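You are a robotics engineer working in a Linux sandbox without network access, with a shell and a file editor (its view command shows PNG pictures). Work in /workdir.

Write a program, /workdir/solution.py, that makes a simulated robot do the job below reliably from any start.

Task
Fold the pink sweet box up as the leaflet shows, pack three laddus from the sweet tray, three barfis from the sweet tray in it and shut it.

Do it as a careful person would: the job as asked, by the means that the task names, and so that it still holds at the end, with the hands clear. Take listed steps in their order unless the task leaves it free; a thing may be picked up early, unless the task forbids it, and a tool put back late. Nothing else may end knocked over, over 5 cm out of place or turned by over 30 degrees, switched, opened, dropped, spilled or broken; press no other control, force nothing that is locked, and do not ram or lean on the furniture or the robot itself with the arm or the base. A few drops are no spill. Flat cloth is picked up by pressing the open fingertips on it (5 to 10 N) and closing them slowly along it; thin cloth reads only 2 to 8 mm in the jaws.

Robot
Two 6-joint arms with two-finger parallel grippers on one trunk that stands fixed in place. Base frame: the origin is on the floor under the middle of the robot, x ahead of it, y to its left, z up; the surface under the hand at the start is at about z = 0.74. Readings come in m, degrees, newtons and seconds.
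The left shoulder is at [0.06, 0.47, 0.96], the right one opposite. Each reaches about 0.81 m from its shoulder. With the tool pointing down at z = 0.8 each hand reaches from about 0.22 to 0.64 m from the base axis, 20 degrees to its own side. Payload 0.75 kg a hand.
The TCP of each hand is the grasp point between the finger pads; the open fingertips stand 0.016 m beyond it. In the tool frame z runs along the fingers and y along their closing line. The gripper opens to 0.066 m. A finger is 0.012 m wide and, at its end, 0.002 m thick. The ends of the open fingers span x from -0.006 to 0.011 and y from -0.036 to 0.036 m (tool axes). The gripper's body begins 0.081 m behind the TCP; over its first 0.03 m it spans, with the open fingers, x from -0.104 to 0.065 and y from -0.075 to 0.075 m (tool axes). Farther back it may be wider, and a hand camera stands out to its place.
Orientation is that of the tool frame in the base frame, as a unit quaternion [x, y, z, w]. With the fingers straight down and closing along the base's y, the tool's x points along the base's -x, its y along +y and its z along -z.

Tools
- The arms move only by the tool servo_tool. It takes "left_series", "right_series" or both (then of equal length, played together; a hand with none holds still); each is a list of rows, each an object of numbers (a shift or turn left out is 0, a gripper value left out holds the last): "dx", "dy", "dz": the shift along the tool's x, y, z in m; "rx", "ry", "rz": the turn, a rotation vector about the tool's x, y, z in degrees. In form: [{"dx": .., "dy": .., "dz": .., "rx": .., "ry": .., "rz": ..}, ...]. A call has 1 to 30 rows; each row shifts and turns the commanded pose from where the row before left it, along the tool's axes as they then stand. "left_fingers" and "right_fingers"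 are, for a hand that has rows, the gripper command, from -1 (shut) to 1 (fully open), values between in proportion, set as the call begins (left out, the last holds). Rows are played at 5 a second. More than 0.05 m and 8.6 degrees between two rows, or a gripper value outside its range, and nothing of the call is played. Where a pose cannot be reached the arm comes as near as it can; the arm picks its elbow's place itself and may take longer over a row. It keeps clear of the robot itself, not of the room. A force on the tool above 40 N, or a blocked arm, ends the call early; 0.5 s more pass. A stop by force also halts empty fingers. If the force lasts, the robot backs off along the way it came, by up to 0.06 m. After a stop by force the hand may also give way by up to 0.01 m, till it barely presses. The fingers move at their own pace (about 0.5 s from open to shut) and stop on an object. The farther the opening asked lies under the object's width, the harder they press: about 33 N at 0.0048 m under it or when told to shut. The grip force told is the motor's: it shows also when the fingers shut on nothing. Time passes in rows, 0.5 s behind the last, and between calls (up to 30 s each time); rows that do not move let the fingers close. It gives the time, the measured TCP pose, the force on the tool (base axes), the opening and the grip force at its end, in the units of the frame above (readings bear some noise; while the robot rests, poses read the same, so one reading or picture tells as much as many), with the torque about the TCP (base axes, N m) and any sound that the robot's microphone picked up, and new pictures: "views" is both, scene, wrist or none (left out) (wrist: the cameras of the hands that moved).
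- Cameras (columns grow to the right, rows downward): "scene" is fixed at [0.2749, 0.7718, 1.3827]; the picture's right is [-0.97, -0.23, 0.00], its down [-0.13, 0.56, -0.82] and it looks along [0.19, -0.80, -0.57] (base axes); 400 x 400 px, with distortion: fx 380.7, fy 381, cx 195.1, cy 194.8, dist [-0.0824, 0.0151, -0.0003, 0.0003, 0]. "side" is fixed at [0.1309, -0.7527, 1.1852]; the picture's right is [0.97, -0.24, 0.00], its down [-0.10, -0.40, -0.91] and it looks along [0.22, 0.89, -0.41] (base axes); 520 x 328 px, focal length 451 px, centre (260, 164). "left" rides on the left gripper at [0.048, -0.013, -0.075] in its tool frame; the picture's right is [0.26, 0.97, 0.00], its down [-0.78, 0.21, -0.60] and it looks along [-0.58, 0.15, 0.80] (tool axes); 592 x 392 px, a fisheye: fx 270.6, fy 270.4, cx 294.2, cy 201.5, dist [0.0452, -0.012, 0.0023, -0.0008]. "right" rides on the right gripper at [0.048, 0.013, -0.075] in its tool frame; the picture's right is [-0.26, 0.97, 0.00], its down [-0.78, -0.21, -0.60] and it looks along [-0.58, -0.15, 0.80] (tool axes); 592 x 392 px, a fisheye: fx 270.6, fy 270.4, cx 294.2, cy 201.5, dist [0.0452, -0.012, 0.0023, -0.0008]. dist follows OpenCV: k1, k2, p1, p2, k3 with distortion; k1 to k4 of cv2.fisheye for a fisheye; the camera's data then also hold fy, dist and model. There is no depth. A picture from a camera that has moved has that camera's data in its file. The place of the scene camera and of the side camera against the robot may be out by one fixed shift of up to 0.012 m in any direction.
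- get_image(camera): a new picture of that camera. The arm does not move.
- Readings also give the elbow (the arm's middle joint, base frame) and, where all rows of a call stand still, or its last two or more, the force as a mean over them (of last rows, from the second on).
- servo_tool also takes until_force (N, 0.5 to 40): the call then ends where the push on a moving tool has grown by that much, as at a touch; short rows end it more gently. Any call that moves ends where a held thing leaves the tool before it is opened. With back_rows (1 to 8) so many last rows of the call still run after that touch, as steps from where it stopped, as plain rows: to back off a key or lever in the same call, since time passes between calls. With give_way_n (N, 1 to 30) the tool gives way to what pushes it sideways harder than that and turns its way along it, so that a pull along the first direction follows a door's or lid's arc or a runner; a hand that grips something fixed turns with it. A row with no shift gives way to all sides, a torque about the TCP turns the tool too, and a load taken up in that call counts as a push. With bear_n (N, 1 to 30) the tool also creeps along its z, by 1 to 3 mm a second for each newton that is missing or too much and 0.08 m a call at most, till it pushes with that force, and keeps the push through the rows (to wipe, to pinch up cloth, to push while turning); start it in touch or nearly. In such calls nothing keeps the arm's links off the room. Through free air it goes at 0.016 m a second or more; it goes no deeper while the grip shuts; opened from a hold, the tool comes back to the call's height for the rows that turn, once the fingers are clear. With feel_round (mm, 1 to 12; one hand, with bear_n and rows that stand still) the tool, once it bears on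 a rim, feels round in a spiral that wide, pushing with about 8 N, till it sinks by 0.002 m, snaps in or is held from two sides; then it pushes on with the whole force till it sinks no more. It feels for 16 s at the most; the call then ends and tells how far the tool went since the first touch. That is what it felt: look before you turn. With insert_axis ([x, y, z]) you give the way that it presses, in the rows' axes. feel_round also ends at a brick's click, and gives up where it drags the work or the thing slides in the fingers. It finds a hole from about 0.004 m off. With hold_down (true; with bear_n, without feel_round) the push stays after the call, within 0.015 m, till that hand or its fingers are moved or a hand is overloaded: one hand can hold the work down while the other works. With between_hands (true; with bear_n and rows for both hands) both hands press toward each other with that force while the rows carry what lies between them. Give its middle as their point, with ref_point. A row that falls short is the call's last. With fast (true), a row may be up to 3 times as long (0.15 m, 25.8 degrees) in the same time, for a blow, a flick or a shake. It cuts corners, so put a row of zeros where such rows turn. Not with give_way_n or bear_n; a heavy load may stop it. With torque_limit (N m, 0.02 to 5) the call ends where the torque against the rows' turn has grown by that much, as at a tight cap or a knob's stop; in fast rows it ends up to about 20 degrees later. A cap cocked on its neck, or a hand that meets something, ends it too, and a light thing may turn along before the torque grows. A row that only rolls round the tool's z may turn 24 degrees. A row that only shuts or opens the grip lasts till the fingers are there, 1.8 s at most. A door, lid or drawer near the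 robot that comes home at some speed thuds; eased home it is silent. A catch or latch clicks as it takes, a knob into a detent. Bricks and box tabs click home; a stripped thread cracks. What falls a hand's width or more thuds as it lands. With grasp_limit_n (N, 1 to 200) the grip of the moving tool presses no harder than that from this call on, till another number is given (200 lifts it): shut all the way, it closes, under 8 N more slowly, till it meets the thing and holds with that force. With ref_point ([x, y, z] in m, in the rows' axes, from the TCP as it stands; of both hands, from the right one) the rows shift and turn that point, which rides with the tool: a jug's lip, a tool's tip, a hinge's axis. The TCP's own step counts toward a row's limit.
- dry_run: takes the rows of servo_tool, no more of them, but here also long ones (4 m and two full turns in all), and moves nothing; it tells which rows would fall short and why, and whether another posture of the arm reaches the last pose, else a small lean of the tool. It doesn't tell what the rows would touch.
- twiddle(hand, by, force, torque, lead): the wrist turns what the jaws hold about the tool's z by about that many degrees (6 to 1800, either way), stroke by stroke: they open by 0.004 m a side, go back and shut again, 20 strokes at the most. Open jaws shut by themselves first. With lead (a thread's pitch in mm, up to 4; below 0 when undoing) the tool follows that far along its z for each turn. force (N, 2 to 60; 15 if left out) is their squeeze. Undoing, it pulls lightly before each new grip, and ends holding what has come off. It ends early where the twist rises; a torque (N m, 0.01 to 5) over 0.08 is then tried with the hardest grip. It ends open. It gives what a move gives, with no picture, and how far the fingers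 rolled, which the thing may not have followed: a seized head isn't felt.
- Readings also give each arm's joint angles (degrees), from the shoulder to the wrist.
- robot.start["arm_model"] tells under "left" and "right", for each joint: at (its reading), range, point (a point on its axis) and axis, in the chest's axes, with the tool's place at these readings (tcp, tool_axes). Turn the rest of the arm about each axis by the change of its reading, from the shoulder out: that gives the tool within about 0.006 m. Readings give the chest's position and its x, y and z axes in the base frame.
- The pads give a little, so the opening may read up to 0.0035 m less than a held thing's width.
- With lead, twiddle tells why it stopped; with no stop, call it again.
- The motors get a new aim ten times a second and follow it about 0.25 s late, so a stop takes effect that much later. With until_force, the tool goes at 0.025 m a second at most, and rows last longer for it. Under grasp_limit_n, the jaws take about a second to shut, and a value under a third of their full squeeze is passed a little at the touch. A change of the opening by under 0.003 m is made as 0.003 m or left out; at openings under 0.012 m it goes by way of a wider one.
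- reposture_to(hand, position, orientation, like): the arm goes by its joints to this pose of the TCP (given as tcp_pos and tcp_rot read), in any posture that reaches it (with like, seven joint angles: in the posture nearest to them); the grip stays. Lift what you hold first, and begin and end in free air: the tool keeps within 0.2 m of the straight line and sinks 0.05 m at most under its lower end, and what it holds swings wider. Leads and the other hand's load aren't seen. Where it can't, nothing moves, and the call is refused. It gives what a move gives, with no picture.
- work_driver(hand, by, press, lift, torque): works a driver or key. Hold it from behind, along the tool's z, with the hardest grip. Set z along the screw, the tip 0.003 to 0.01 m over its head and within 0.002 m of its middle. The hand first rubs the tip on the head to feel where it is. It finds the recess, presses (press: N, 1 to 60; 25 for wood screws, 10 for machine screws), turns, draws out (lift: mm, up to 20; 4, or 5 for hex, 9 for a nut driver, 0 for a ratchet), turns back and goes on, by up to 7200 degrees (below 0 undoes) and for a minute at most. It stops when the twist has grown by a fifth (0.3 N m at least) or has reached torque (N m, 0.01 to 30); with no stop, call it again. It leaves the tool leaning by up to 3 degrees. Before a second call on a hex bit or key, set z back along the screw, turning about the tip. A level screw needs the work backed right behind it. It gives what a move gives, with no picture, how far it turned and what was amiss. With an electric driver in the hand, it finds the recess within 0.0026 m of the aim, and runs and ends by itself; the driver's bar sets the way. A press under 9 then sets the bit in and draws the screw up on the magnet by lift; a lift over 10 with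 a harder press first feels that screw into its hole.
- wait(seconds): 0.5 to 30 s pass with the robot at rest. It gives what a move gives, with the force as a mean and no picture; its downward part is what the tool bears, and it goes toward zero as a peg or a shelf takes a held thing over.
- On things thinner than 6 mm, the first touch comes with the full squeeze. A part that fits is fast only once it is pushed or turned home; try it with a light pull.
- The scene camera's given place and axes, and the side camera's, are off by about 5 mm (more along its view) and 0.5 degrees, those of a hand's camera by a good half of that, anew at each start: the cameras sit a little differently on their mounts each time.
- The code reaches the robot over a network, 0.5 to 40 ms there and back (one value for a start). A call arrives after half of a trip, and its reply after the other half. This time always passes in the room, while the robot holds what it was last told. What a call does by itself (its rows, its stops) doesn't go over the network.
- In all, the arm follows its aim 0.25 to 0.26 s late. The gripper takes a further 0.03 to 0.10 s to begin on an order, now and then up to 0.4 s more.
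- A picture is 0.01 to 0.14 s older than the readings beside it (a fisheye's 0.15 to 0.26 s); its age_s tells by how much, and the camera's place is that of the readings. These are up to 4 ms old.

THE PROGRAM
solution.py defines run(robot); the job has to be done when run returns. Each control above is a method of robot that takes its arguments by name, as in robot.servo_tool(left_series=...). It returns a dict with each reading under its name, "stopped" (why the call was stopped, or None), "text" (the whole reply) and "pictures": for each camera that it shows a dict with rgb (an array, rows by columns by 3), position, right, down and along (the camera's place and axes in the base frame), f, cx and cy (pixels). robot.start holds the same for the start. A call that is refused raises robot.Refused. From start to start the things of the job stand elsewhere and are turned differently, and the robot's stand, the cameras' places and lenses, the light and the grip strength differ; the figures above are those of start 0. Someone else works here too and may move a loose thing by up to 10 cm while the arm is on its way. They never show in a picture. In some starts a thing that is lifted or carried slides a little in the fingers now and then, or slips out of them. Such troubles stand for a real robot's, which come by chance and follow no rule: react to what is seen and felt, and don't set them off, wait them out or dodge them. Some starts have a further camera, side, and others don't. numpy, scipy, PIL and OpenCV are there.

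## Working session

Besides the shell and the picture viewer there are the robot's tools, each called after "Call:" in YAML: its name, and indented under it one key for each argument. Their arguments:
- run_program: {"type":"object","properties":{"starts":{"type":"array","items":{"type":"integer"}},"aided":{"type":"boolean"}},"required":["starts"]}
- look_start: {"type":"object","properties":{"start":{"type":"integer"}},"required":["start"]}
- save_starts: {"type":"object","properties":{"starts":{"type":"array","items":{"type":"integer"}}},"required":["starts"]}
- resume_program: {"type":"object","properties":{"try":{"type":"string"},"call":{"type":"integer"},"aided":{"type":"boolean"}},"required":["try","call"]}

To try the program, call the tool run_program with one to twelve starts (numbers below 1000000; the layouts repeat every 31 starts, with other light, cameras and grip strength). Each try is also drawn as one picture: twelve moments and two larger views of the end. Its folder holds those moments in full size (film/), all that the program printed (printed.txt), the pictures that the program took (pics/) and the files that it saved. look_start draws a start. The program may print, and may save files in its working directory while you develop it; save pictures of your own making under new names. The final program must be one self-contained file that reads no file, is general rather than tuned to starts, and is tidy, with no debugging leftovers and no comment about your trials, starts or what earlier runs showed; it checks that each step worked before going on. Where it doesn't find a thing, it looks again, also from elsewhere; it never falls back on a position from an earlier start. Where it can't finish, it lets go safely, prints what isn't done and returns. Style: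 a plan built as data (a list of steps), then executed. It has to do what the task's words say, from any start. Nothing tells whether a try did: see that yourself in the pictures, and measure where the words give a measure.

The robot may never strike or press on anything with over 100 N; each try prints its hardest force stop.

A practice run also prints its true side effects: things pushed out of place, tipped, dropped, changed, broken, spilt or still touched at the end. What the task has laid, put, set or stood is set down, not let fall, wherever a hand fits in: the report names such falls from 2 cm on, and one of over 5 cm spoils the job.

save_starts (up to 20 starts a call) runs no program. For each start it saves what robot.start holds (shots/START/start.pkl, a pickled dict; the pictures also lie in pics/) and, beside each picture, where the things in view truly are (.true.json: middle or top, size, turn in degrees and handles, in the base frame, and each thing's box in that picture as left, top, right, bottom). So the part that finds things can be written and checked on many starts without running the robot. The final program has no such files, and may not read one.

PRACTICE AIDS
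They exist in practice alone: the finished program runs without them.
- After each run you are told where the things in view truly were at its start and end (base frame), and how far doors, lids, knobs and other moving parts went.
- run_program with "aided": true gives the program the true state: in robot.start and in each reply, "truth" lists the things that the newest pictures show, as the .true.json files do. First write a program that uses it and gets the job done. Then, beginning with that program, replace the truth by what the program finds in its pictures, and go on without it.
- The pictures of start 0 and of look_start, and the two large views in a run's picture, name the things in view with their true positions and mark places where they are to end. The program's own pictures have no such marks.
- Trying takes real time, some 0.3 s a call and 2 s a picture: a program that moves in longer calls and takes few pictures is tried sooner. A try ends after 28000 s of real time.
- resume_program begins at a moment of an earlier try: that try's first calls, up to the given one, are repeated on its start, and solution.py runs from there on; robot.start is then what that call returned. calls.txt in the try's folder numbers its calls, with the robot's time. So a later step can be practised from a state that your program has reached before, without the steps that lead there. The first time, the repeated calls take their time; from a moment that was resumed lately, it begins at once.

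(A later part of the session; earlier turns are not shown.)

```bash
cd /workdir && cat src/e_motion.py && cat src/j_plan.py
```

```text
# ---------------------------------------------------------------------------------------- moving

ROWS_PER_CALL = 30
DOWN = leaning(180)
Move = namedtuple('Move', 'path opening push', defaults=(None, None))


def as_rows(commands):
    steps = [gap(np.eye(4), inverse(start) @ end) for start, end in zip(commands, commands[1:])]
    return [dict(zip(('dx', 'dy', 'dz', 'rx', 'ry', 'rz'), map(float, step))) for step in steps]


class Hand:
    """One arm. The poses and forces that it takes and gives are in the box's frame."""

    def __init__(self, job, name):
        self.job, self.name, self.sign = job, name, SIGN[name]
        self.offsets, self.mount = np.zeros(6), np.eye(4)
        self.point, self.bias = tip(), np.zeros(6)
        self.settle()

    def settle(self):
        """Aims at where the arm is now, with no push."""
        read = joints_for(self.name, self.read_pose())
        self.command = tool_pose(self.name, read - sag(self.name, read))
        self.aim, self.lead, self.give, self.push = read + self.offsets, np.zeros(6), np.zeros(6), NO_PUSH

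    def renew(self, command):
        """Tells the robot a commanded pose outright, since a stop makes it drop those of both arms."""
        self.job.call(
            'reposture_to', hand=self.name, position=command[:3, 3].tolist(), like=list(self.reading('joint angles')),
            orientation=Rotation.from_matrix(command[:3, :3]).as_quat().tolist())

    def reading(self, name):
        return self.job.reply[f'{self.name}_{name}']

    def read_pose(self):
        return frame(Rotation.from_quat(self.reading('tcp_rot')).as_matrix(), self.reading('tcp_pos'))

    def joints(self):
        return joints_for(self.name, self.read_pose()) + self.offsets

    def pose(self):
        return self.job.local(tool_pose(self.name, self.joints()))

    def goal(self):
        return self.job.local(tool_pose(self.name, self.aim))

    def miss(self):
        return put(self.pose(), self.point) - put(self.goal(), self.point)

    def at(self, axes, place):
        return at(axes, place, self.point)

    def told_mount(self):
        return inverse(self.read_pose()) @ camera_pose(self.job.reply['pictures'][self.name])

    def view(self):
        tool = tool_pose(self.name, self.joints())
        fingers = [put(tool, finger_surface(finger, self.reading('opening'))) for finger in (-1, 1)]
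        return View(self.job.reply['pictures'][self.name], tool @ self.told_mount() @ self.mount, fingers)

    def pushes(self, move):
        """The force for each pose of a move; a single force is built up along the way."""
        last = self.push @ self.job.box[:3, :3]
        push = last if move.push is None else np.asarray(move.push, float)
        return push if push.ndim == 2 else np.linspace(last, push, len(move.path) + 1)[1:]

    def commands(self, path, pushes):
        """Poses that lead the soft joints by what their sag, their friction and the push take up."""
        commands = [self.command]
        for pose, push in zip(path, pushes):
            pose, self.push = self.job.box @ pose, self.job.box[:3, :3] @ push
            joints = joints_for(self.name, pose)
            _, axes, places = chain(self.name, joints)
            give = (np.cross(put(pose, self.point) - places, self.push) * axes).sum(1) / STIFFNESS
            self.lead = np.clip(self.lead + 8 * (joints - self.aim) + 3 * (give - self.give),
                                -DEAD_BAND, DEAD_BAND)
            self.aim, self.give = joints, give
            asked = joints - self.offsets + self.lead + self.bias + give - sag(self.name, joints)
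            commands += line(commands[-1], tool_pose(self.name, asked), 0.045, 8.2)
        self.command = commands[-1]
        return commands

    def straight(self, poses, step=0.01):
        path = [self.goal()]
        for pose in poses:
            path += line(path[-1], pose, step, 6, self.point)
        return path[1:]

    def by_joints(self, pose):
        end = joints_for(self.name, self.job.box @ pose)
        return [self.job.local(step) for step in joint_path(self.name, self.aim, end)]

    def move(self, path, opening=None, push=None, **options):
        self.job.play({self: Move(path, opening, push)}, **options)

    def through(self, poses, step=0.01, **options):
        self.move(self.straight(poses, step), **options)

    def swing(self, pose, **options):
        self.move(self.by_joints(pose), free=True, **options)

    def stay(self, rows, **options):
        self.move([self.goal()] * rows, **options)

    def rise(self, height):
        if length(self.push) > 8:
            self.stay(2, push=NO_PUSH)
        self.through([shifted(self.goal(), UP * height)], 0.02, push=NO_PUSH)

    def let_go(self, opening, back):
        """Opens the fingers and draws them back along their length."""
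        self.stay(2, opening=opening, push=NO_PUSH)
        self.through([self.goal() @ frame(origin=-UP * back)], 0.02)

    def grip(self, least, most, rows=3, **options):
        self.stay(rows, opening=0, **options)
        self.check_hold(least, most)

    def check_hold(self, least, most=WIDE_OPEN):
        if not least <= self.reading('opening') <= most:
            raise Trouble(f'the {self.name} hand does not hold what it should')


class Job:
    """The robot, and what is known of the things on the table."""

    def __init__(self, robot):
        self.robot, self.reply = robot, robot.start
        self.box, self.angles = on_table(0, 0, 0), dict(FLAT)
        self.tray = self.tray_home = None
        self.packed, self.sightings, self.sounds, self.in_step = [], [], '', False
        self.hands = {name: Hand(self, name) for name in SIGN}
        self.left, self.right = self.hands.values()

    def local(self, pose):
        return inverse(self.box) @ pose

    def panel(self, name, **angles):
        return BOX.frames({**self.angles, **angles})[name]

    def call(self, control, **arguments):
        self.reply = getattr(self.robot, control)(**arguments)
        self.sounds += str(self.reply.get('heard') or '')

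    def wait(self, seconds):
        self.call('wait', seconds=seconds)

    def play(self, moves, free=False, look=False, holding=False, **options):
        """Plays the moves of one or both hands together.

        free: they end in free air, so that what they miss by can be made up for from now on.
        look: the hands come to rest and take pictures. holding: a lost hold is trouble.
        """
        if not self.in_step:
            for hand in self.hands.values():
                hand.settle()
                hand.renew(hand.command)
            self.in_step = True
        series = {hand: hand.commands(move.path, hand.pushes(move)) for hand, move in moves.items()}
        count, done = max(map(len, series.values())) - 1 + (2 if look else 0), 0
        for hand, move in moves.items():
            series[hand] += [hand.command] * (count + 1 - len(series[hand]))
            if move.opening is not None:
                options[f'{hand.name}_fingers'] = float(np.clip(2 * move.opening / WIDE_OPEN - 1, -1, 1))
        self.in_step = False
        while done < count:
            last = min(done + ROWS_PER_CALL, count)
            self.call(
                'servo_tool', **{f'{hand.name}_series': as_rows(poses[done:last + 1]) for hand, poses in series.items()},
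                **options, **({'views': 'wrist'} if look and last == count else {}))
            stopped = self.reply['stopped']
            if any('out of reach' in name for name in self.reply):
                raise Trouble('a pose is out of reach')
            if stopped:
                row = re.search(r'row (\d+).*held thing', stopped)
                if holding or not row:
                    raise Trouble(stopped)
                last = done + int(row[1])
                for hand in self.hands.values():
                    hand.renew(series[hand][last] if hand in series else hand.command)
                if last == count and look:
                    last -= 1
            done = last
        self.in_step = True
        for hand in moves if free else ():
            hand.bias = np.clip(hand.bias + 0.5 * (hand.aim - hand.joints()), -0.03, 0.03)
# -------------------------------------------------------------------------------------- the plan

# Where the box has to lie for each stage, so that both arms reach it.
SIDES_SITE = on_table(0.343, 0.10, -90)
FRONT_SITE = on_table(0.336, 0.123, -20)
WALL_SITE = on_table(0.345, 0.05, -28)
LID_SITE = on_table(0.31, 0.08, -90)
PACKING_SITE = on_table(0.33, 0.05, 5)
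TRIES = 4

Step = namedtuple('Step', 'name site action arguments check')


def folded(wanted, *doubts):
    """A check that the creases in `wanted`, each with (least, most), are folded so far."""
    alone = [{name: (0, 110)} for name in wanted if not any(name in doubt for doubt in doubts)]

    def check(job):
        inspect(job, (*alone, *doubts))
        return all(least <= job.angles[name] <= most for name, (least, most) in wanted.items())
    return check


def surveyed(rounds):
    def check(job):
        if job.sightings:
            inspect(job)
        return len({sighting.round for sighting in job.sightings}) >= rounds
    return check


def holds(kind, count):
    return lambda job: count_packed(job, kind) >= count


def side_step(side, *arguments):
    return Step(f'fold up the {side} side', SIDES_SITE, fold_side, (side, *arguments),
                folded({f'{side} side': (62, 100)}))


def ear_step(side, end, *arguments):
    return Step(f'fold in the {side} {end} ear', SIDES_SITE, fold_ear, (side, end, *arguments),
                folded({f'{side} {end} ear': (68, 110)}, {f'{side} side': (50, 100)}))


ROLLED = folded({'front': (78, 100), 'inner': (78, 120)}, {'front': (10, 90), 'top': (0, 80), 'inner': (0, 100)})
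PLAN = [
    Step('find the blank', None, survey, (), surveyed(1)),
    Step('put the tray aside', None, put_tray_aside, (), tray_is_aside),
    Step('lay the blank ready', SIDES_SITE, survey, (), surveyed(2)),
    side_step('left', (45, 0), (-90, 28, 0)),
    side_step('right', (-52, 0), (-90, -26, 0)),
    ear_step('right', 'front', (-39, 49), (-83, -22, 2), (15, 15), (15, 1), 84, 38),
    ear_step('right', 'back', (-38, -33), (-40, -22, 2), (23, -4), (28, 2), 72, 34),
    ear_step('left', 'front', (40, 25), (-150, 21, 8), (-14, 14), (-14, 4), 83, 38),
    ear_step('left', 'back', (40, -21), (-140, 16, -9), (-15, -1), (-23, 10), 66, 34),
    *(Step(f'square the {side} side', SIDES_SITE, square_side, (side,), folded({f'{side} side': (77, 100)}))
      for side in SIGN),
    Step('crease the front wall', FRONT_SITE, crease_front, (), folded({'front': (9, 60)})),
    Step('fold up the front wall and roll it in', FRONT_SITE, fold_front, (WALL_SITE,), ROLLED),
    Step('fold up the back wall', WALL_SITE, crease_back, (), folded({'back': (28, 70)})),
    Step("fold the lid's flaps", LID_SITE, fold_flaps, (),
         folded({'left wing': (80, 120), 'right wing': (80, 120), 'tuck': (30, 90)},
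                {'back': (25, 70)}, {'lid': (20, 70)})),
    *(Step(f'pack {kind} number {count}', PACKING_SITE, pack, (kind,), holds(kind, count))
      for kind in KINDS for count in (1, 2, 3)),
    Step('shut the box', PACKING_SITE, shut_lid, (), folded({'back': (78, 100), 'lid': (82, 105)})),
    Step('put the tray back', None, put_tray_back, (), tray_is_home),
]


def stand_back(job):
    """Lets go of everything and draws both hands up out of the work."""
    for hand in job.hands.values():
        for _ in range(2):
            try:
                hand.move([hand.pose()] * 2, push=[NO_PUSH] * 2)
                if hand.pose()[2, 3] < 0.2:
                    opening = hand.reading('opening')
                    hand.let_go(min(opening + 0.012, WIDE_OPEN) if opening > 0.0008 else 0, 0.06)
                break
            except (Trouble, job.robot.Refused):
                continue


def carry_out(job, step):
    """Tries a step till its check holds; returns what stood in the way, or None."""
    trouble = None
    for _ in range(TRIES):
        try:
            try:
                if step.site is not None:
                    bring(job, step.site)
                step.action(job, *step.arguments)
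                trouble = 'it does not look right afterwards'
            except (Trouble, job.robot.Refused) as error:
                trouble = error
                stand_back(job)
                if job.sightings:
                    inspect(job)
            if step.check(job):
                return None
        except (Trouble, job.robot.Refused) as error:
            trouble = error
            stand_back(job)
    return trouble


def run(robot):
    job = Job(robot)
    for index, step in enumerate(PLAN):
        trouble = carry_out(job, step)
        if trouble is not None:
            print(f'Could not {step.name}: {trouble}.')
            print('Not done:', '; '.join(later.name for later in PLAN[index:]))
            return
    print('The box is folded, packed and shut.')
```

```bash
cd /workdir && cat src/f_looking.py src/g_shifting.py && cat dev.py && cat sm st last
```

```text
# --------------------------------------------------------------------------------------- looking

# The direction, in tool axes, in which a hand's camera sees best past the fingers.
CLEAR_SIGHT = unit([-0.40, 0, 0.92])
CAMERA_PLACE = np.array([0.048, 0, -0.075])
WORK_MIDDLE = np.array([0.35, 0.10, 0.77])

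# Places of the left and the right camera from which the box is watched; the first are the hands' home.
WATCH_POSTS = (((0.28, 0.31, 1.03), (0.28, -0.15, 1.03)),
               ((0.25, 0.21, 1.10), (0.25, -0.04, 1.10)),
               ((0.36, 0.36, 1.06), (0.36, -0.12, 1.06)))

# Places of a hand's camera, and headings, from which the flat blank is sighted.
SURVEY_POSTS = {
    'left': (((0.24, 0.14, 1.08), 0), ((0.42, 0.30, 1.02), -110), ((0.33, 0.02, 1.00), 50),
             ((0.44, 0.14, 0.99), 100), ((0.30, 0.30, 0.97), -50)),
    'right': (((0.25, 0.00, 1.08), 10), ((0.44, -0.06, 1.04), 100), ((0.32, 0.05, 0.98), -30),
              ((0.34, -0.14, 1.00), 70), ((0.40, 0.03, 1.00), 140)),
}
OFFSET_SPREAD = np.radians([2, 1.5, 1.5, 4, 2, 4])
MOUNT_SPREAD = np.repeat([0.003, 0.3], 3)
POSE_NOISE = np.repeat([0.0007, 0.15], 3)
Sighting = namedtuple('Sighting', 'hand joints mount camera weights round')


def aimed(eye, target, heading):
    """The pose of a hand whose camera is at `eye` and sees the target, its fingers toward `heading`."""
    away = -np.array([cos(heading), sin(heading), 0])
    axes = tool_axes(np.subtract(target, eye), away) @ tool_axes(CLEAR_SIGHT, X).T
    return at(axes, np.asarray(eye), CAMERA_PLACE)


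def post_pose(job, hand, post=0):
    return job.local(aimed(WATCH_POSTS[post][hand.name == 'right'], WORK_MIDDLE, 0))


def go_home(job, hand):
    hand.swing(post_pose(job, hand), opening=WIDE_OPEN)


def watch(job, post=0):
    job.play({hand: Move(hand.by_joints(post_pose(job, hand, post)), WIDE_OPEN)
              for hand in job.hands.values()}, free=True, look=True)
    return [hand.view() for hand in job.hands.values()]


def level(pose):
    return on_table(*pose[:2, 3], yaw_of(pose))


def adopt(job, fit):
    job.box, job.angles = fit.pose, fit.angles


def inspect(job, doubts=()):
    """Takes both hands clear and finds the box, and the angles of the creases that are in doubt."""
    for post in range(len(WATCH_POSTS)):
        views = watch(job, post)
        fit = fit_box(views, level(job.box), job.angles, doubts)
        if not is_good(fit):
            fits = [fit_box(views, pose, job.angles, doubts) for pose in search_box(views, job.angles)]
            fit = max([fit, *fits], key=lambda one: one.matched * one.support)
        if is_good(fit):
            adopt(job, fit)
            if post:
                watch(job)
            return
    raise Trouble('the box is not to be seen')


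def sight_box(job, hand):
    """Makes sure where the box is, from the picture that this hand has just taken near it."""
    fit = fit_edges([hand.view()], BOX, job.box, job.angles, loose_creases(job.angles), (16, 10, 6, 4, 3),
                    (0.005, 1.5))
    if is_good(fit) and is_near(fit.pose, job.box, 0.012, 6):
        job.box = fit.pose
    elif not any(length(each.push) > 8 for each in job.hands.values()):
        raise Trouble('the box is not where it was')


def hover(job, hand, pose, opening):
    """Takes a hand to a pose near the box, as the box is seen from there."""
    hand.swing(pose, opening=opening, look=True)
    sight_box(job, hand)
    if not is_near(hand.goal(), pose, 0.004, 2):
        hand.through([pose], free=True, look=True)


def find_blank(job):
    """Finds the flat blank roughly, with cameras that are not yet calibrated."""
    for post in (None, *range(len(WATCH_POSTS))):
        views = watch(job, post) if post is not None else [
            View(picture, camera_pose(picture)) for picture in job.reply.get('pictures', {}).values()]
        fits = [fit_camera(view, pose) for view in views for pose in search_box([view], FLAT)]
        fits = [fit for fit in fits if is_good(fit) and fit.matched >= 80]
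        if fits:
            job.box = max(fits, key=lambda fit: fit.matched * fit.support).pose
            return
    raise Trouble('the blank is not to be seen')


def sight_blank(job, hand, number):
    """Pictures of the blank from several postures, each with the camera's pose in the box's frame."""
    sightings, middle = [], put(job.box, BLANK_MIDDLE)
    for eye, heading in SURVEY_POSTS[hand.name]:
        poses = [aimed(eye, middle, heading + turn) for turn in (0, 25, -25, 50, -50)]
        for pose in [pose for pose in poses if room(hand.name, [pose]) > 0][:1]:
            hand.swing(job.local(pose), opening=WIDE_OPEN, look=True)
            fit = fit_camera(hand.view(), job.box)
            if is_good(fit) and fit.matched >= 60:
                spread = 4 * np.linalg.inv(fit.information)[3:, 3:] + np.diag(POSE_NOISE ** 2)
                sightings.append(Sighting(hand.name, hand.joints() - hand.offsets, hand.told_mount(),
                                          inverse(fit.pose) @ fit.cameras[0],
                                          np.linalg.cholesky(np.linalg.inv(spread)).T, number))
    go_home(job, hand)
    return sightings


def solve_arms(sightings, box):
    """Joint offsets and camera mounts that fit all sightings, the box's last pose, and the misfit."""
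    rounds = sightings[-1].round + 1

    def state(x):
        arms = {name: (part[:6] * OFFSET_SPREAD, frame(rotation(part[9:] * MOUNT_SPREAD[3:]),
                                                       part[6:9] * MOUNT_SPREAD[:3]))
                for name, part in zip(SIGN, x[:24].reshape(2, 12))}
        return arms, [on_table(*place) for place in x[24:].reshape(rounds, 3) * [MM, MM, 1]]

    def misses(x):
        arms, boxes = state(x)
        return np.concatenate([x[:24]] + [
            one.weights @ gap(boxes[one.round] @ one.camera, tool_pose(
                one.hand, one.joints + arms[one.hand][0]) @ one.mount @ arms[one.hand][1])
            for one in sightings])

    places = np.tile([*box[:2, 3] / MM, yaw_of(box)], (rounds, 1))
    for one in sightings:
        seen = tool_pose(one.hand, one.joints) @ one.mount @ inverse(one.camera)
        places[one.round] = *seen[:2, 3] / MM, yaw_of(seen)
    rough = least_squares(misses, np.r_[np.zeros(24), places.ravel()])
    fine = least_squares(misses, rough.x, loss='soft_l1', f_scale=2)
    arms, boxes = state(fine.x)
    return arms, boxes[-1], np.sqrt(np.mean(fine.fun[24:] ** 2))


def survey(job):
    """Calibrates both arms on the flat blank, which must have lain still meanwhile."""
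    number = job.sightings[-1].round + 1 if job.sightings else 0
    if not job.sightings:
        find_blank(job)
        watch(job)
    new = [sight_blank(job, hand, number) for hand in job.hands.values()]
    if min(map(len, new)) < 3:
        raise Trouble('the blank was not seen often enough')
    sightings = job.sightings + new[0] + new[1]
    arms, box, misfit = solve_arms(sightings, job.box)
    if misfit > 2.5:
        raise Trouble('the pictures of the blank do not agree')
    job.sightings, job.box = sightings, box
    for name, hand in job.hands.items():
        hand.aim = hand.aim - hand.offsets + arms[name][0]
        hand.offsets, hand.mount = arms[name]
# -------------------------------------------------------------------------- bringing the box about

WORK_RIGHT_EDGE = -0.085
WALL_GRIP_HEIGHT = 22
FRONT_WALL_MIDDLE = -65.6


def kept_clear(job, pose):
    """This pose of the box, shifted so that it keeps off the leaflet and the tray."""
    x, y, _ = BOX.points(pose, job.angles).T
    return shifted(pose, (min(LEAFLET_FOOT - x.max(), 0), max(WORK_RIGHT_EDGE - y.min(), 0), 0))


def blank_spot(place):
    """The spot nearest to this place where a fingertip stands well on the flat blank."""
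    spots = grid((-0.125, 0.125), (-0.15, 0.27), (0, 0), step=0.005)[::2]
    spots = spots[np.any([panel.outside(spots) < -0.009 for panel in BOX.panels.values()], axis=0)]
    return spots[length(spots - place).argmin()] + UP * 0.0033


def pressing_pose(job, hand, place, motions):
    """A pose that presses on the blank near this place and can follow its motions; else None."""
    spot, halfway = blank_spot(place), job.box @ motions[len(motions) // 2]
    inward = unit(put(inverse(halfway), SHOULDER[hand.name])[:2] - spot[:2])
    for lean, spin in product((12, 22, 3, 32), (0, 30, -30)):
        axes = leaning(np.degrees(np.arctan2(inward[1], inward[0])) + spin, *inward * lean)
        pose = at(axes, spot, low_corner(axes))
        if room(hand.name, [job.box @ motion @ pose for motion in (np.eye(4), *motions[::3], motions[-1])]) > 0:
            return pose
    return None


def two_presses(job, motions):
    """Poses in which both hands press on the blank, well apart; None if there are none."""
    halfway = job.box @ motions[len(motions) // 2]
    toward = unit((put(inverse(halfway), SHOULDER['right']) - BLANK_MIDDLE) * [1, 1, 0])
    for spread, turn in product((0.125, 0.105, 0.15), (0, 25, -25)):
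        arm = rotation(UP * turn) @ toward * spread
        poses = {hand: pressing_pose(job, hand, BLANK_MIDDLE + arm * hand.sign, motions)
                 for hand in job.hands.values()}
        if all(pose is not None for pose in poses.values()) and all(
                arms_apart(*(job.box @ motion @ pose for pose in poses.values())) > 0.03
                for motion in (np.eye(4), motions[-1])):
            return poses
    return None


def plan_stroke(job, site):
    """Motions of the flat blank toward its site, and the poses of the hands that press on it."""
    def motions_with(turn):
        goal = at(rotation(UP * (yaw_of(job.box) + turn)), put(site, BLANK_MIDDLE), BLANK_MIDDLE)
        return line(np.eye(4), job.local(kept_clear(job, goal)), 0.006, 1.5, BLANK_MIDDLE)

    turn = wrap(yaw_of(site) - yaw_of(job.box))
    for most in (48, 30, 15):
        motions = motions_with(turn / (abs(turn) // most + 1))
        poses = two_presses(job, motions)
        if poses is not None:
            return motions, poses
    motions = motions_with(0)
    pose = pressing_pose(job, job.left, BLANK_MIDDLE, motions)
    if pose is None:
        raise Trouble('the blank is out of reach')
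    return motions, {job.left: pose}


def slide_blank(job, site):
    """Fingertips press on the flat blank and take it along."""
    press = 12
    motions, poses = plan_stroke(job, site)
    for hand, pose in poses.items():
        hand.point = low_corner(pose[:3, :3])
        hover(job, hand, shifted(pose, UP * 0.07), 0)
        hand.through([pose])
        hand.stay(3, push=-UP * press)
    moves = {}
    for hand in poses:
        path = [motion @ hand.goal() for motion in motions]
        ahead = np.diff([put(pose, hand.point) for pose in (hand.goal(), *path)], axis=0)
        moves[hand] = Move(path, None, press * (0.35 * ahead / (length(ahead)[:, None] + 1e-4) - UP))
    job.play(moves)
    job.box = job.box @ motions[-1]
    job.play({hand: Move([hand.goal()] * 2, None, NO_PUSH) for hand in poses})
    job.play({hand: Move(hand.straight([shifted(hand.goal(), UP * 0.07)], 0.02)) for hand in poses})


def wall_pose(wall, spin, tilt=0):
    if wall == 'front':
        return at(leaning(spin, tilt, 0), mm(0, FRONT_WALL_MIDDLE, WALL_GRIP_HEIGHT), tip())
    return at(leaning(spin, 0, tilt), mm(92 * SIGN[wall.split()[0]], 0, WALL_GRIP_HEIGHT), tip())


def take_wall(job, hand, wall, pose):
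    """Pinches a standing wall from above; a side that leans out is drawn upright."""
    hand.point = tip()
    outward = X * np.sign(pose[0, 3]) * 0.035 * cos(job.angles[wall]) * (wall != 'front')
    hover(job, hand, shifted(pose, outward + UP * 0.063), 0.038)
    hand.through([shifted(pose, outward), pose], free=wall == 'front')
    hand.grip(0.001, 0.014)


def reachable_part(arm, poses):
    """How many of these poses the arm can go through, one after the other."""
    return next((index for index in range(len(poses))
                 if room(arm, poses[max(index - 1, 0):index + 1]) < 0), len(poses))


def shift_box(job, site):
    """Takes the box by a wall as far toward its site as one grip allows."""
    route = [kept_clear(job, pose) for pose in line(job.box, site, 0.008, 2.5)]
    route = [job.box, *line(job.box, route[0], 0.008, 2.5), *route[1:]]
    if job.angles['inner'] > 70:
        grips = product(job.hands.values(), ['front'], (0, 15, -15), (180, 0))
    else:
        walls = [wall for wall in ('right side', 'left side') if job.angles[wall] > 55]
        grips = product(job.hands.values(), walls, (0, 15, -15), (-90, 90))
    options = [(hand, wall, wall_pose(wall, spin, tilt)) for hand, wall, tilt, spin in grips]
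    parts = [reachable_part(hand.name, [place @ pose for place in route]) for hand, _, pose in options]
    if max(parts, default=0) < min(len(route), 5):
        raise Trouble('the box is out of reach')
    hand, wall, pose = options[np.argmax(parts)]
    take_wall(job, hand, wall, pose)
    route, held = route[1:max(parts)], hand.goal()
    hand.move([job.local(place) @ held for place in route])
    job.box = route[-1]
    hand.let_go(0.03, 0.06)


def bring(job, site):
    for _ in range(8):
        if is_near(job.box, site, 0.012, 5):
            return
        if max(job.angles.values()) > 55:
            shift_box(job, site)
        else:
            slide_blank(job, site)
        inspect(job)
    raise Trouble('the box does not get to its place')
"""practice harness: logs, compares with the truth, saves states; the program itself is final.py"""
import sys,os,pickle,glob,time,traceback,json
import numpy as np
import final as F
from final import *
NAMES={'front wall':'front','wall top':'top','inner wall':'inner','back wall':'back','lid flap':'tuck','left lid wing':'left wing','right lid wing':'right wing'}
SHORT={'left side':'sL','right side':'sR','front':'fr','top':'top','inner':'in','back':'bk','lid':'lid','tuck':'tk','left front ear':'feL','right front ear':'feR','left back ear':'beL','right back ear':'beR','left wing':'wL','right wing':'wR'}
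class S: n=0; box=None; ang={}; tray=None; sweets=[]; job=None; step=-1; last={}; log=None; dump=None; pics={}; fresh={}; tilt=0; z=0
def log(*a):
    if S.log is None: S.log=open('log.txt','w')
    print(*a,file=S.log,flush=True)
def tag():
    st=[f.name for f in traceback.extract_stack() if f.filename.endswith('final.py')]
    return '>'.join(s for s in st if s not in('run','carry_out','move','through','play','stay','call','<genexpr>','<lambda>'))
def truth(r):
    th=r.get('truth')
    if not th: return ''
    out=''; S.fresh={}
    for e in th:
        if e['name']=='pink sweet box':
            S.box=on_table(*e['centre'][:2],e['yaw']); S.tilt=e['tilt']; t='[%d,%d,%d,%d%s]'%(*np.round(np.array(e['centre'])*1e3),e['yaw'],',t%s'%e['tilt'] if e['tilt'] else '')
            if t!=S.last.get('b'): out+=t
            S.last['b']=t
        elif e['name']=='sweet tray': S.tray=on_table(*e['centre'][:2],e['yaw'])
        elif 'now' in e and e['name'].startswith('pink'):
            n=e['name'][15:]; n=NAMES.get(n,n); S.fresh[n]=e['now']
            if abs(e['now']-S.last.get(n,0))>=1.5: out+=' %s%d'%(SHORT[n],round(e['now'])); S.last[n]=e['now']
            S.ang[n]=e['now']
    S.sweets=[e for e in th if e['name'] in KINDS]
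    return out
class Proxy:
    def __init__(s,robot): s.r=robot; s.start=robot.start; s.Refused=robot.Refused
    def __getattr__(s,name):
        def call(**k):
            try: r=getattr(s.r,name)(**k)
            except s.Refused as e: log('REFUSED',name,tag(),e); raise
            S.n+=1; out=[]
            for c,p in (r.get('pictures') or {}).items(): p['file']='%s/pics/%03d_%s.png'%(os.getcwd(),S.n,c)
            job=S.job; old=job.reply; job.reply=r
            for h in job.hands.values():
                if h.name+'_series' in k:
                    e=h.miss()*1e3; f=np.array(r[h.name+'_wrist_force'])@job.box[:3,:3]
                    out+=['%s%d e%.1f,%.1f,%.1f F%.0f,%.0f,%.0f o%.1f/%.0f'%(h.name[0].upper(),len(k[h.name+'_series']),*e,*f,r[h.name+'_opening']*1e3,r[h.name+'_grip_force'])]
            job.reply=old
            extra={a[:30]:str(b)[:110] for a,b in r.items() if not a.startswith(('left_','right_','chest','stopped ')) and a not in('text','truth','pictures','clock') and b and 'allow' not in a and 'so far' not in a}
            log(S.n,'%.0fs'%r['clock'],tag(),*out,truth(r),extra or '')
            return r
        return call
def err(T,Tt,period=360):
    if Tt is None or T is None: return ''
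    return 'err %.1f,%.1f,%.1f'%(*(T[:2,3]-Tt[:2,3])*1e3,wrap(yaw_of(T)-yaw_of(Tt),period))
def pz(T): return '(%.0f,%.0f,%.1f)'%(*T[:2,3]*1e3,yaw_of(T))
def vdump(kind,views,**k):
    if S.dump is None: S.dump=open('vision.pkl','wb')
    pickle.dump(dict(kind=kind,n=S.n,step=S.step,tag=tag(),views=[({a:b for a,b in v.lens.items() if a!='rgb'},v.pose,[f.astype('f4') for f in v.fingers]) for v in views],tbox=S.box,tang=dict(S.ang),fresh=dict(S.fresh),ttray=S.tray,sweets=S.sweets,**k),S.dump); S.dump.flush()
def wrapf(name):
    def deco(w):
        f=getattr(F,name); setattr(F,name,lambda *a,**k:w(f,*a,**k))
    return deco
@wrapf('fit_box')
def _(f,views,pose,angles,doubts):
    t=time.process_time(); fit=f(views,pose,angles,doubts); vdump('box',views,pose=pose,angles=dict(angles),doubts=doubts,fit=tuple(fit)); ranges=[n for d in doubts for n in d]
    log('   fit_box',pz(fit.pose),err(fit.pose,S.box),'m%d s%.2f'%(fit.matched,fit.support),*['%s %.0f/%s'%(SHORT[n],fit.angles[n],S.fresh.get(n,'?')) for n in ranges],'%.1fs'%(time.process_time()-t)); return fit
@wrapf('fit_edges')
def _(f,views,shape,pose,angles,*a):
    fit=f(views,shape,pose,angles,*a); caller=sys._getframe(2).f_code.co_name
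    if caller not in('fit_box',):
        vdump('edges',views,shape=shape.colour,pose=pose,angles=dict(angles),args=a,caller=caller,fit=tuple(fit))
        if caller!='fit_camera': log('   ',caller,pz(fit.pose),'moved %.1f,%.1f,%.1f'%(*gap(pose,fit.pose)[:2]*1e3,gap(pose,fit.pose)[5]),err(fit.pose,S.box) if shape is BOX else err(fit.pose,S.tray,180),'m%d s%.2f'%(fit.matched,fit.support))
        else: log('    fit_camera',pz(fit.pose),'m%d s%.2f'%(fit.matched,fit.support))
    return fit
def serr(sw):
    c=[e for e in S.sweets if e['name']==sw.kind]
    if not c: return ''
    e=min(c,key=lambda e:length(np.array(e['centre'][:2])-sw.pose[:2,3])); return '%.1f,%.1f'%tuple((sw.pose[:2,3]-e['centre'][:2])*1e3)+(',%.0f'%wrap(yaw_of(sw.pose)-e['yaw'],90) if sw.kind=='barfi' else '')
@wrapf('find_sweets')
def _(f,view,kind):
    r=f(view,kind); vdump('sweets',[view],what=kind); log('    find',kind,*[pz(s.pose)+serr(s) for s in r]); return r
@wrapf('fit_sweet')
def _(f,view,kind,place):
    r=f(view,kind,place)
    if sys._getframe(2).f_code.co_name!='find_sweets': vdump('sweet',[view],what=kind,place=place); log('    fit',kind,pz(r[0].pose),serr(r[0]),'%.2f'%r[1])
    return r
@wrapf('solve_arms')
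def _(f,sightings,box):
    r=f(sightings,box); pickle.dump((sightings,box,S.box),open('sightings%d.pkl'%sightings[-1].round,'wb'))
    for n,(o,m) in r[0].items(): log('    cal',n,np.round(np.degrees(o),2),np.round(m[:3,3]*1e3,1),np.round(gap(np.eye(4),m)[3:],2))
    log('    cal box',pz(r[1]),err(r[1],S.box),'misfit %.2f'%r[2],len(sightings)); return r
_init=F.Trouble.__init__
def _ti(s,*a): _init(s,*a); log('!! TROUBLE',*a,tag())
F.Trouble.__init__=_ti
def key(r): return np.r_[r['clock']/1e3,r['left_tcp_pos'],r['right_tcp_pos']]
def save(job,label):
    r,rep=job.robot,job.reply; job.robot=job.reply=None
    pickle.dump((key(rep),S.n,S.step,label,job,S.ang,S.box,S.tray),open('state_%03d.pkl'%S.n,'wb')); job.robot,job.reply=r,rep
def restore(robot,load=None):
    best=pickle.load(open('/workdir/runs/'+load,'rb')) if load else None
    for f in [] if load else sorted(glob.glob('/workdir/runs/*/state_*.pkl'),reverse=True)[:3000]:
        try: st=pickle.load(open(f,'rb'))
        except Exception: continue
        if np.abs(st[0]-key(robot.start)).max()<.0006: best=st; log('resumed',f); break
    _,S.n,S.step,_,job,S.ang,S.box,S.tray=best
    for k,v in vars(Job(robot)).items():
        if not hasattr(job,k): setattr(job,k,v)
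    job.robot,job.reply=robot,robot.start; job.in_step=not load
    return job
class Done(BaseException): pass
def main(robot,stop=99,tries=None,hook=None,load=None,n=0,pre=None,step=None):
    rb=Proxy(robot); first=0; truth(robot.start)
    if tries: F.TRIES=tries
    for c,p in (robot.start.get('pictures') or {}).items(): p['file']='%s/pics/000_%s.png'%(os.getcwd(),c)
    if robot.start['clock']>0.5: job=restore(rb,load); first=S.step if step is None else step; S.n=n or S.n
    else: job=Job(rb)
    S.job=job; co=F.carry_out; idx={id(s):i for i,s in enumerate(F.PLAN)}
    if hook: return hook(job)
    if pre: pre(job)
    def carry_out(_,step,*a):
        i=idx.get(id(step),S.step)
        if i<first: return None
        if i>=stop: raise Done
        S.step=i; save(job,step.name); log('=== %d %s @%d'%(i,step.name,S.n)); return co(job,step,*a)
    F.carry_out=carry_out
    try: F.run(rb)
    except Done: S.step=stop; save(job,'stop')
    except Exception: log(traceback.format_exc()); raise
    log('END',S.n,'%.0fs'%job.reply['clock'],'cpu %.0f'%time.process_time(),{SHORT[k]:round(v) for k,v in S.ang.items()})
#!/bin/bash
# summary of a run's log
d=${1:-$(/workdir/last)}; [ -d "$d" ] || d=$(ls -d /workdir/runs/$1* | head -1)
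grep "===\|!!\|fit_box\|{\|Error\|File\|cal \|REFUSED" $d/log.txt | cut -c1-${2:-150}
#!/bin/bash
# st run from to : the calls of these steps
d=$(ls -d /workdir/runs/$1* | head -1)
awk -v a=$2 -v b=${3:-$2} '/^=== /{on=($2>=a&&$2<=b)} on' $d/log.txt | sed 's/ o0.0\/2[0-9]//g; s/check>inspect>watch.*o6[0-9.]*\/0/watch/' | cut -c1-${4:-170}
#!/bin/bash
ls -d /workdir/runs/* | tail -1
```

```bash
cd /workdir && cat src/c_shapes.py && sed -n 1,132p src/a_geometry.py | grep -n "^def \|^[A-Z_, ]* = "
```

```text
# ------------------------------------------------------------------------------------ the things

class Panel:
    """A convex sheet that turns about a crease of its parent; given as it lies in the blank."""

    def __init__(self, parent, pivot, axis, corners):
        corners = np.array(corners, np.float32)
        if cv2.contourArea(corners, oriented=True) < 0:
            corners = corners[::-1]
        self.parent, self.pivot, self.axis = parent, mm(*pivot, 0), np.r_[axis, 0.0]
        self.corners = np.c_[corners * MM, np.zeros(len(corners))]
        self.sides = np.roll(self.corners, -1, axis=0) - self.corners
        self.normals = np.cross(unit(self.sides), UP)
        self.rim = self.rim_points(0.02)[0]

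    def rim_points(self, step, phase=0.0):
        """Points round the rim and the side that each lies on."""
        counts = np.maximum(length(self.sides) // step, 1).astype(int)
        side = np.repeat(np.arange(len(counts)), counts)
        part = np.concatenate([(np.arange(count) + phase) / count for count in counts])
        return self.corners[side] + part[:, None] * self.sides[side], side

    def outside(self, points):
        """How far these points lie outside the rim (below 0: inside)."""
        return (points @ self.normals.T - (self.corners * self.normals).sum(1)).max(-1)


class Shape:
    """Hinged panels of one colour, the first of which lies level at `height` over the table."""

    def __init__(self, colour, height, thickness, panels):
        self.colour, self.height, self.thickness, self.panels = colour, height, thickness, panels
        rows = []
        for index, panel in enumerate(panels.values()):
            points, side = panel.rim_points(0.005, 0.5)
            rows.append((np.full(len(side), index), points, panel.normals[side]))
        self.edge_panel, self.edge_points, self.edge_normals = map(np.concatenate, zip(*rows))

    def frames(self, angles):
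        frames = {}
        for name, panel in self.panels.items():
            if panel.parent is None:
                frames[name] = frame(origin=UP * self.height)
            else:
                frames[name] = frames[panel.parent] @ about(panel.pivot, panel.axis, angles[name])
        return frames

    def rims(self, angles):
        frames = self.frames(angles)
        return [put(frames[name], panel.rim) for name, panel in self.panels.items()]

    def points(self, pose, angles):
        return put(pose, np.concatenate(self.rims(angles)))

    def crease(self, name, angles):
        """A point on a panel's crease and the axis about which the panel folds."""
        panel = self.panels[name]
        parent = self.frames(angles)[panel.parent]
        return put(parent, panel.pivot), parent[:3, :3] @ panel.axis

    def depths(self, frames, eye, targets, margin):
        """How far behind each target its line of sight meets each panel (inf: not at all)."""
        depths = []
        for name, panel in self.panels.items():
            into = inverse(frames[name])
            start = put(into, eye)
            rays = put(into, targets) - start
            part = -start[2] / (rays[:, 2] + 1e-12)
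            met = (part > 0) & (panel.outside(start + part[:, None] * rays) < margin)
            depths.append(np.where(met, (part - 1) * length(rays), np.inf))
        return np.array(depths)


CARD = 0.0028
SIGN = {'left': -1, 'right': 1}
OTHER = {'left': 'right', 'right': 'left'}


def box_panels():
    def strip(half_width, start, end):
        return [(-half_width, start), (half_width, start), (half_width, end), (-half_width, end)]

    panels = {
        'base': Panel(None, (0, 0), (1, 0), strip(91.5, -69, 69)),
        'front': Panel('base', (0, -69), (-1, 0), strip(91.5, -114, -69)),
        'top': Panel('front', (0, -114), (-1, 0), strip(88, -120.8, -114)),
        'inner': Panel('top', (0, -120.8), (-1, 0), strip(88, -165, -120.8)),
        'back': Panel('base', (0, 69), (1, 0), strip(91.5, 69, 114)),
        'lid': Panel('back', (0, 114), (1, 0), strip(86.8, 114, 242)),
        'tuck': Panel('lid', (0, 242), (1, 0), [(-82, 242), (82, 242), (72, 281), (-72, 281)]),
    }
    wall = [(91.5, -65.7), (136.5, -65.7), (136.5, 65.7), (91.5, 65.7)]
    front_ear = [(94.5, -65.7), (94.5, -126), (126, -126), (135, -109), (135, -65.7)]
    back_ear = [(94.5, 65.7), (94.5, 117), (126, 117), (135, 99), (135, 65.7)]
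    wing = [(86.8, 119), (104, 127), (117, 143), (125, 162), (125, 222), (86.8, 238)]
    for side, sign in SIGN.items():
        mirror = np.array([sign, 1])
        panels[f'{side} side'] = Panel('base', (sign * 91.5, 0), (0, -sign), wall * mirror)
        panels[f'{side} front ear'] = Panel(f'{side} side', (0, -65.7), (-1, 0), front_ear * mirror)
        panels[f'{side} back ear'] = Panel(f'{side} side', (0, 65.7), (1, 0), back_ear * mirror)
        panels[f'{side} wing'] = Panel('lid', (sign * 86.8, 0), (0, -sign), wing * mirror)
    return panels


def rounded_rectangle(half_width, half_length, radius):
    return [((half_width - radius) * np.sign(cos(middle)) + radius * cos(angle),
             (half_length - radius) * np.sign(sin(middle)) + radius * sin(angle))
            for middle in (45, 135, 225, 315) for angle in np.linspace(middle - 45, middle + 45, 4)]


BOX = Shape('card', CARD / 2, CARD, box_panels())
FLAT = {name: 0.0 for name in BOX.panels}
BLANK_MIDDLE = mm(0, 58, 0)
INSIDE = mm(80, 54)

TRAY = Shape('tray', 0.013, 0.002,
             {'rim': Panel(None, (0, 0), (1, 0), rounded_rectangle(85, 125, 18))})
TRAY_FLOOR = 0.004

# A sweet: its height, how high the fingertips take it, and points whose hull is its outline.
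Kind = namedtuple('Kind', 'height grip hull')
KINDS = {
    'laddu': Kind(0.033, 0.0095, unit(grid((-1, 1), (-1, 1), (-1, 1), step=0.45)) * mm(17.5, 17.5, 16.5)
                  + mm(0, 0, 16.5)),
    'barfi': Kind(0.020, 0.0045, grid((-0.018, 0.018), (-0.018, 0.018), (0, 0.02), step=1)),
}
Sweet = namedtuple('Sweet', 'kind pose')
17:MM = 0.001
18:X, Y, UP = np.eye(3)
19:NO_PUSH = np.zeros(3)
20:TABLE = 0.74
29:def sin(degrees):
33:def cos(degrees):
37:def mm(*values):
41:def length(vectors):
45:def unit(vectors):
50:def ramp(value, low, high):
54:def wrap(degrees, period=360):
58:def rotation(vector):
63:def frame(axes=np.eye(3), origin=(0, 0, 0)):
69:def inverse(pose):
73:def put(pose, points):
77:def at(axes, place, point):
82:def shifted(pose, shift):
86:def about(centre, axis, degrees):
90:def on_table(x, y, yaw):
94:def yaw_of(pose):
98:def gap(start, end):
104:def is_near(pose, other, distance, degrees):
109:def line(start, end, step, turn_step, point=np.zeros(3)):
117:def tool_axes(z, x):
123:def leaning(spin, lean_x=0, lean_y=0):
129:def grid(*spans, step):
```

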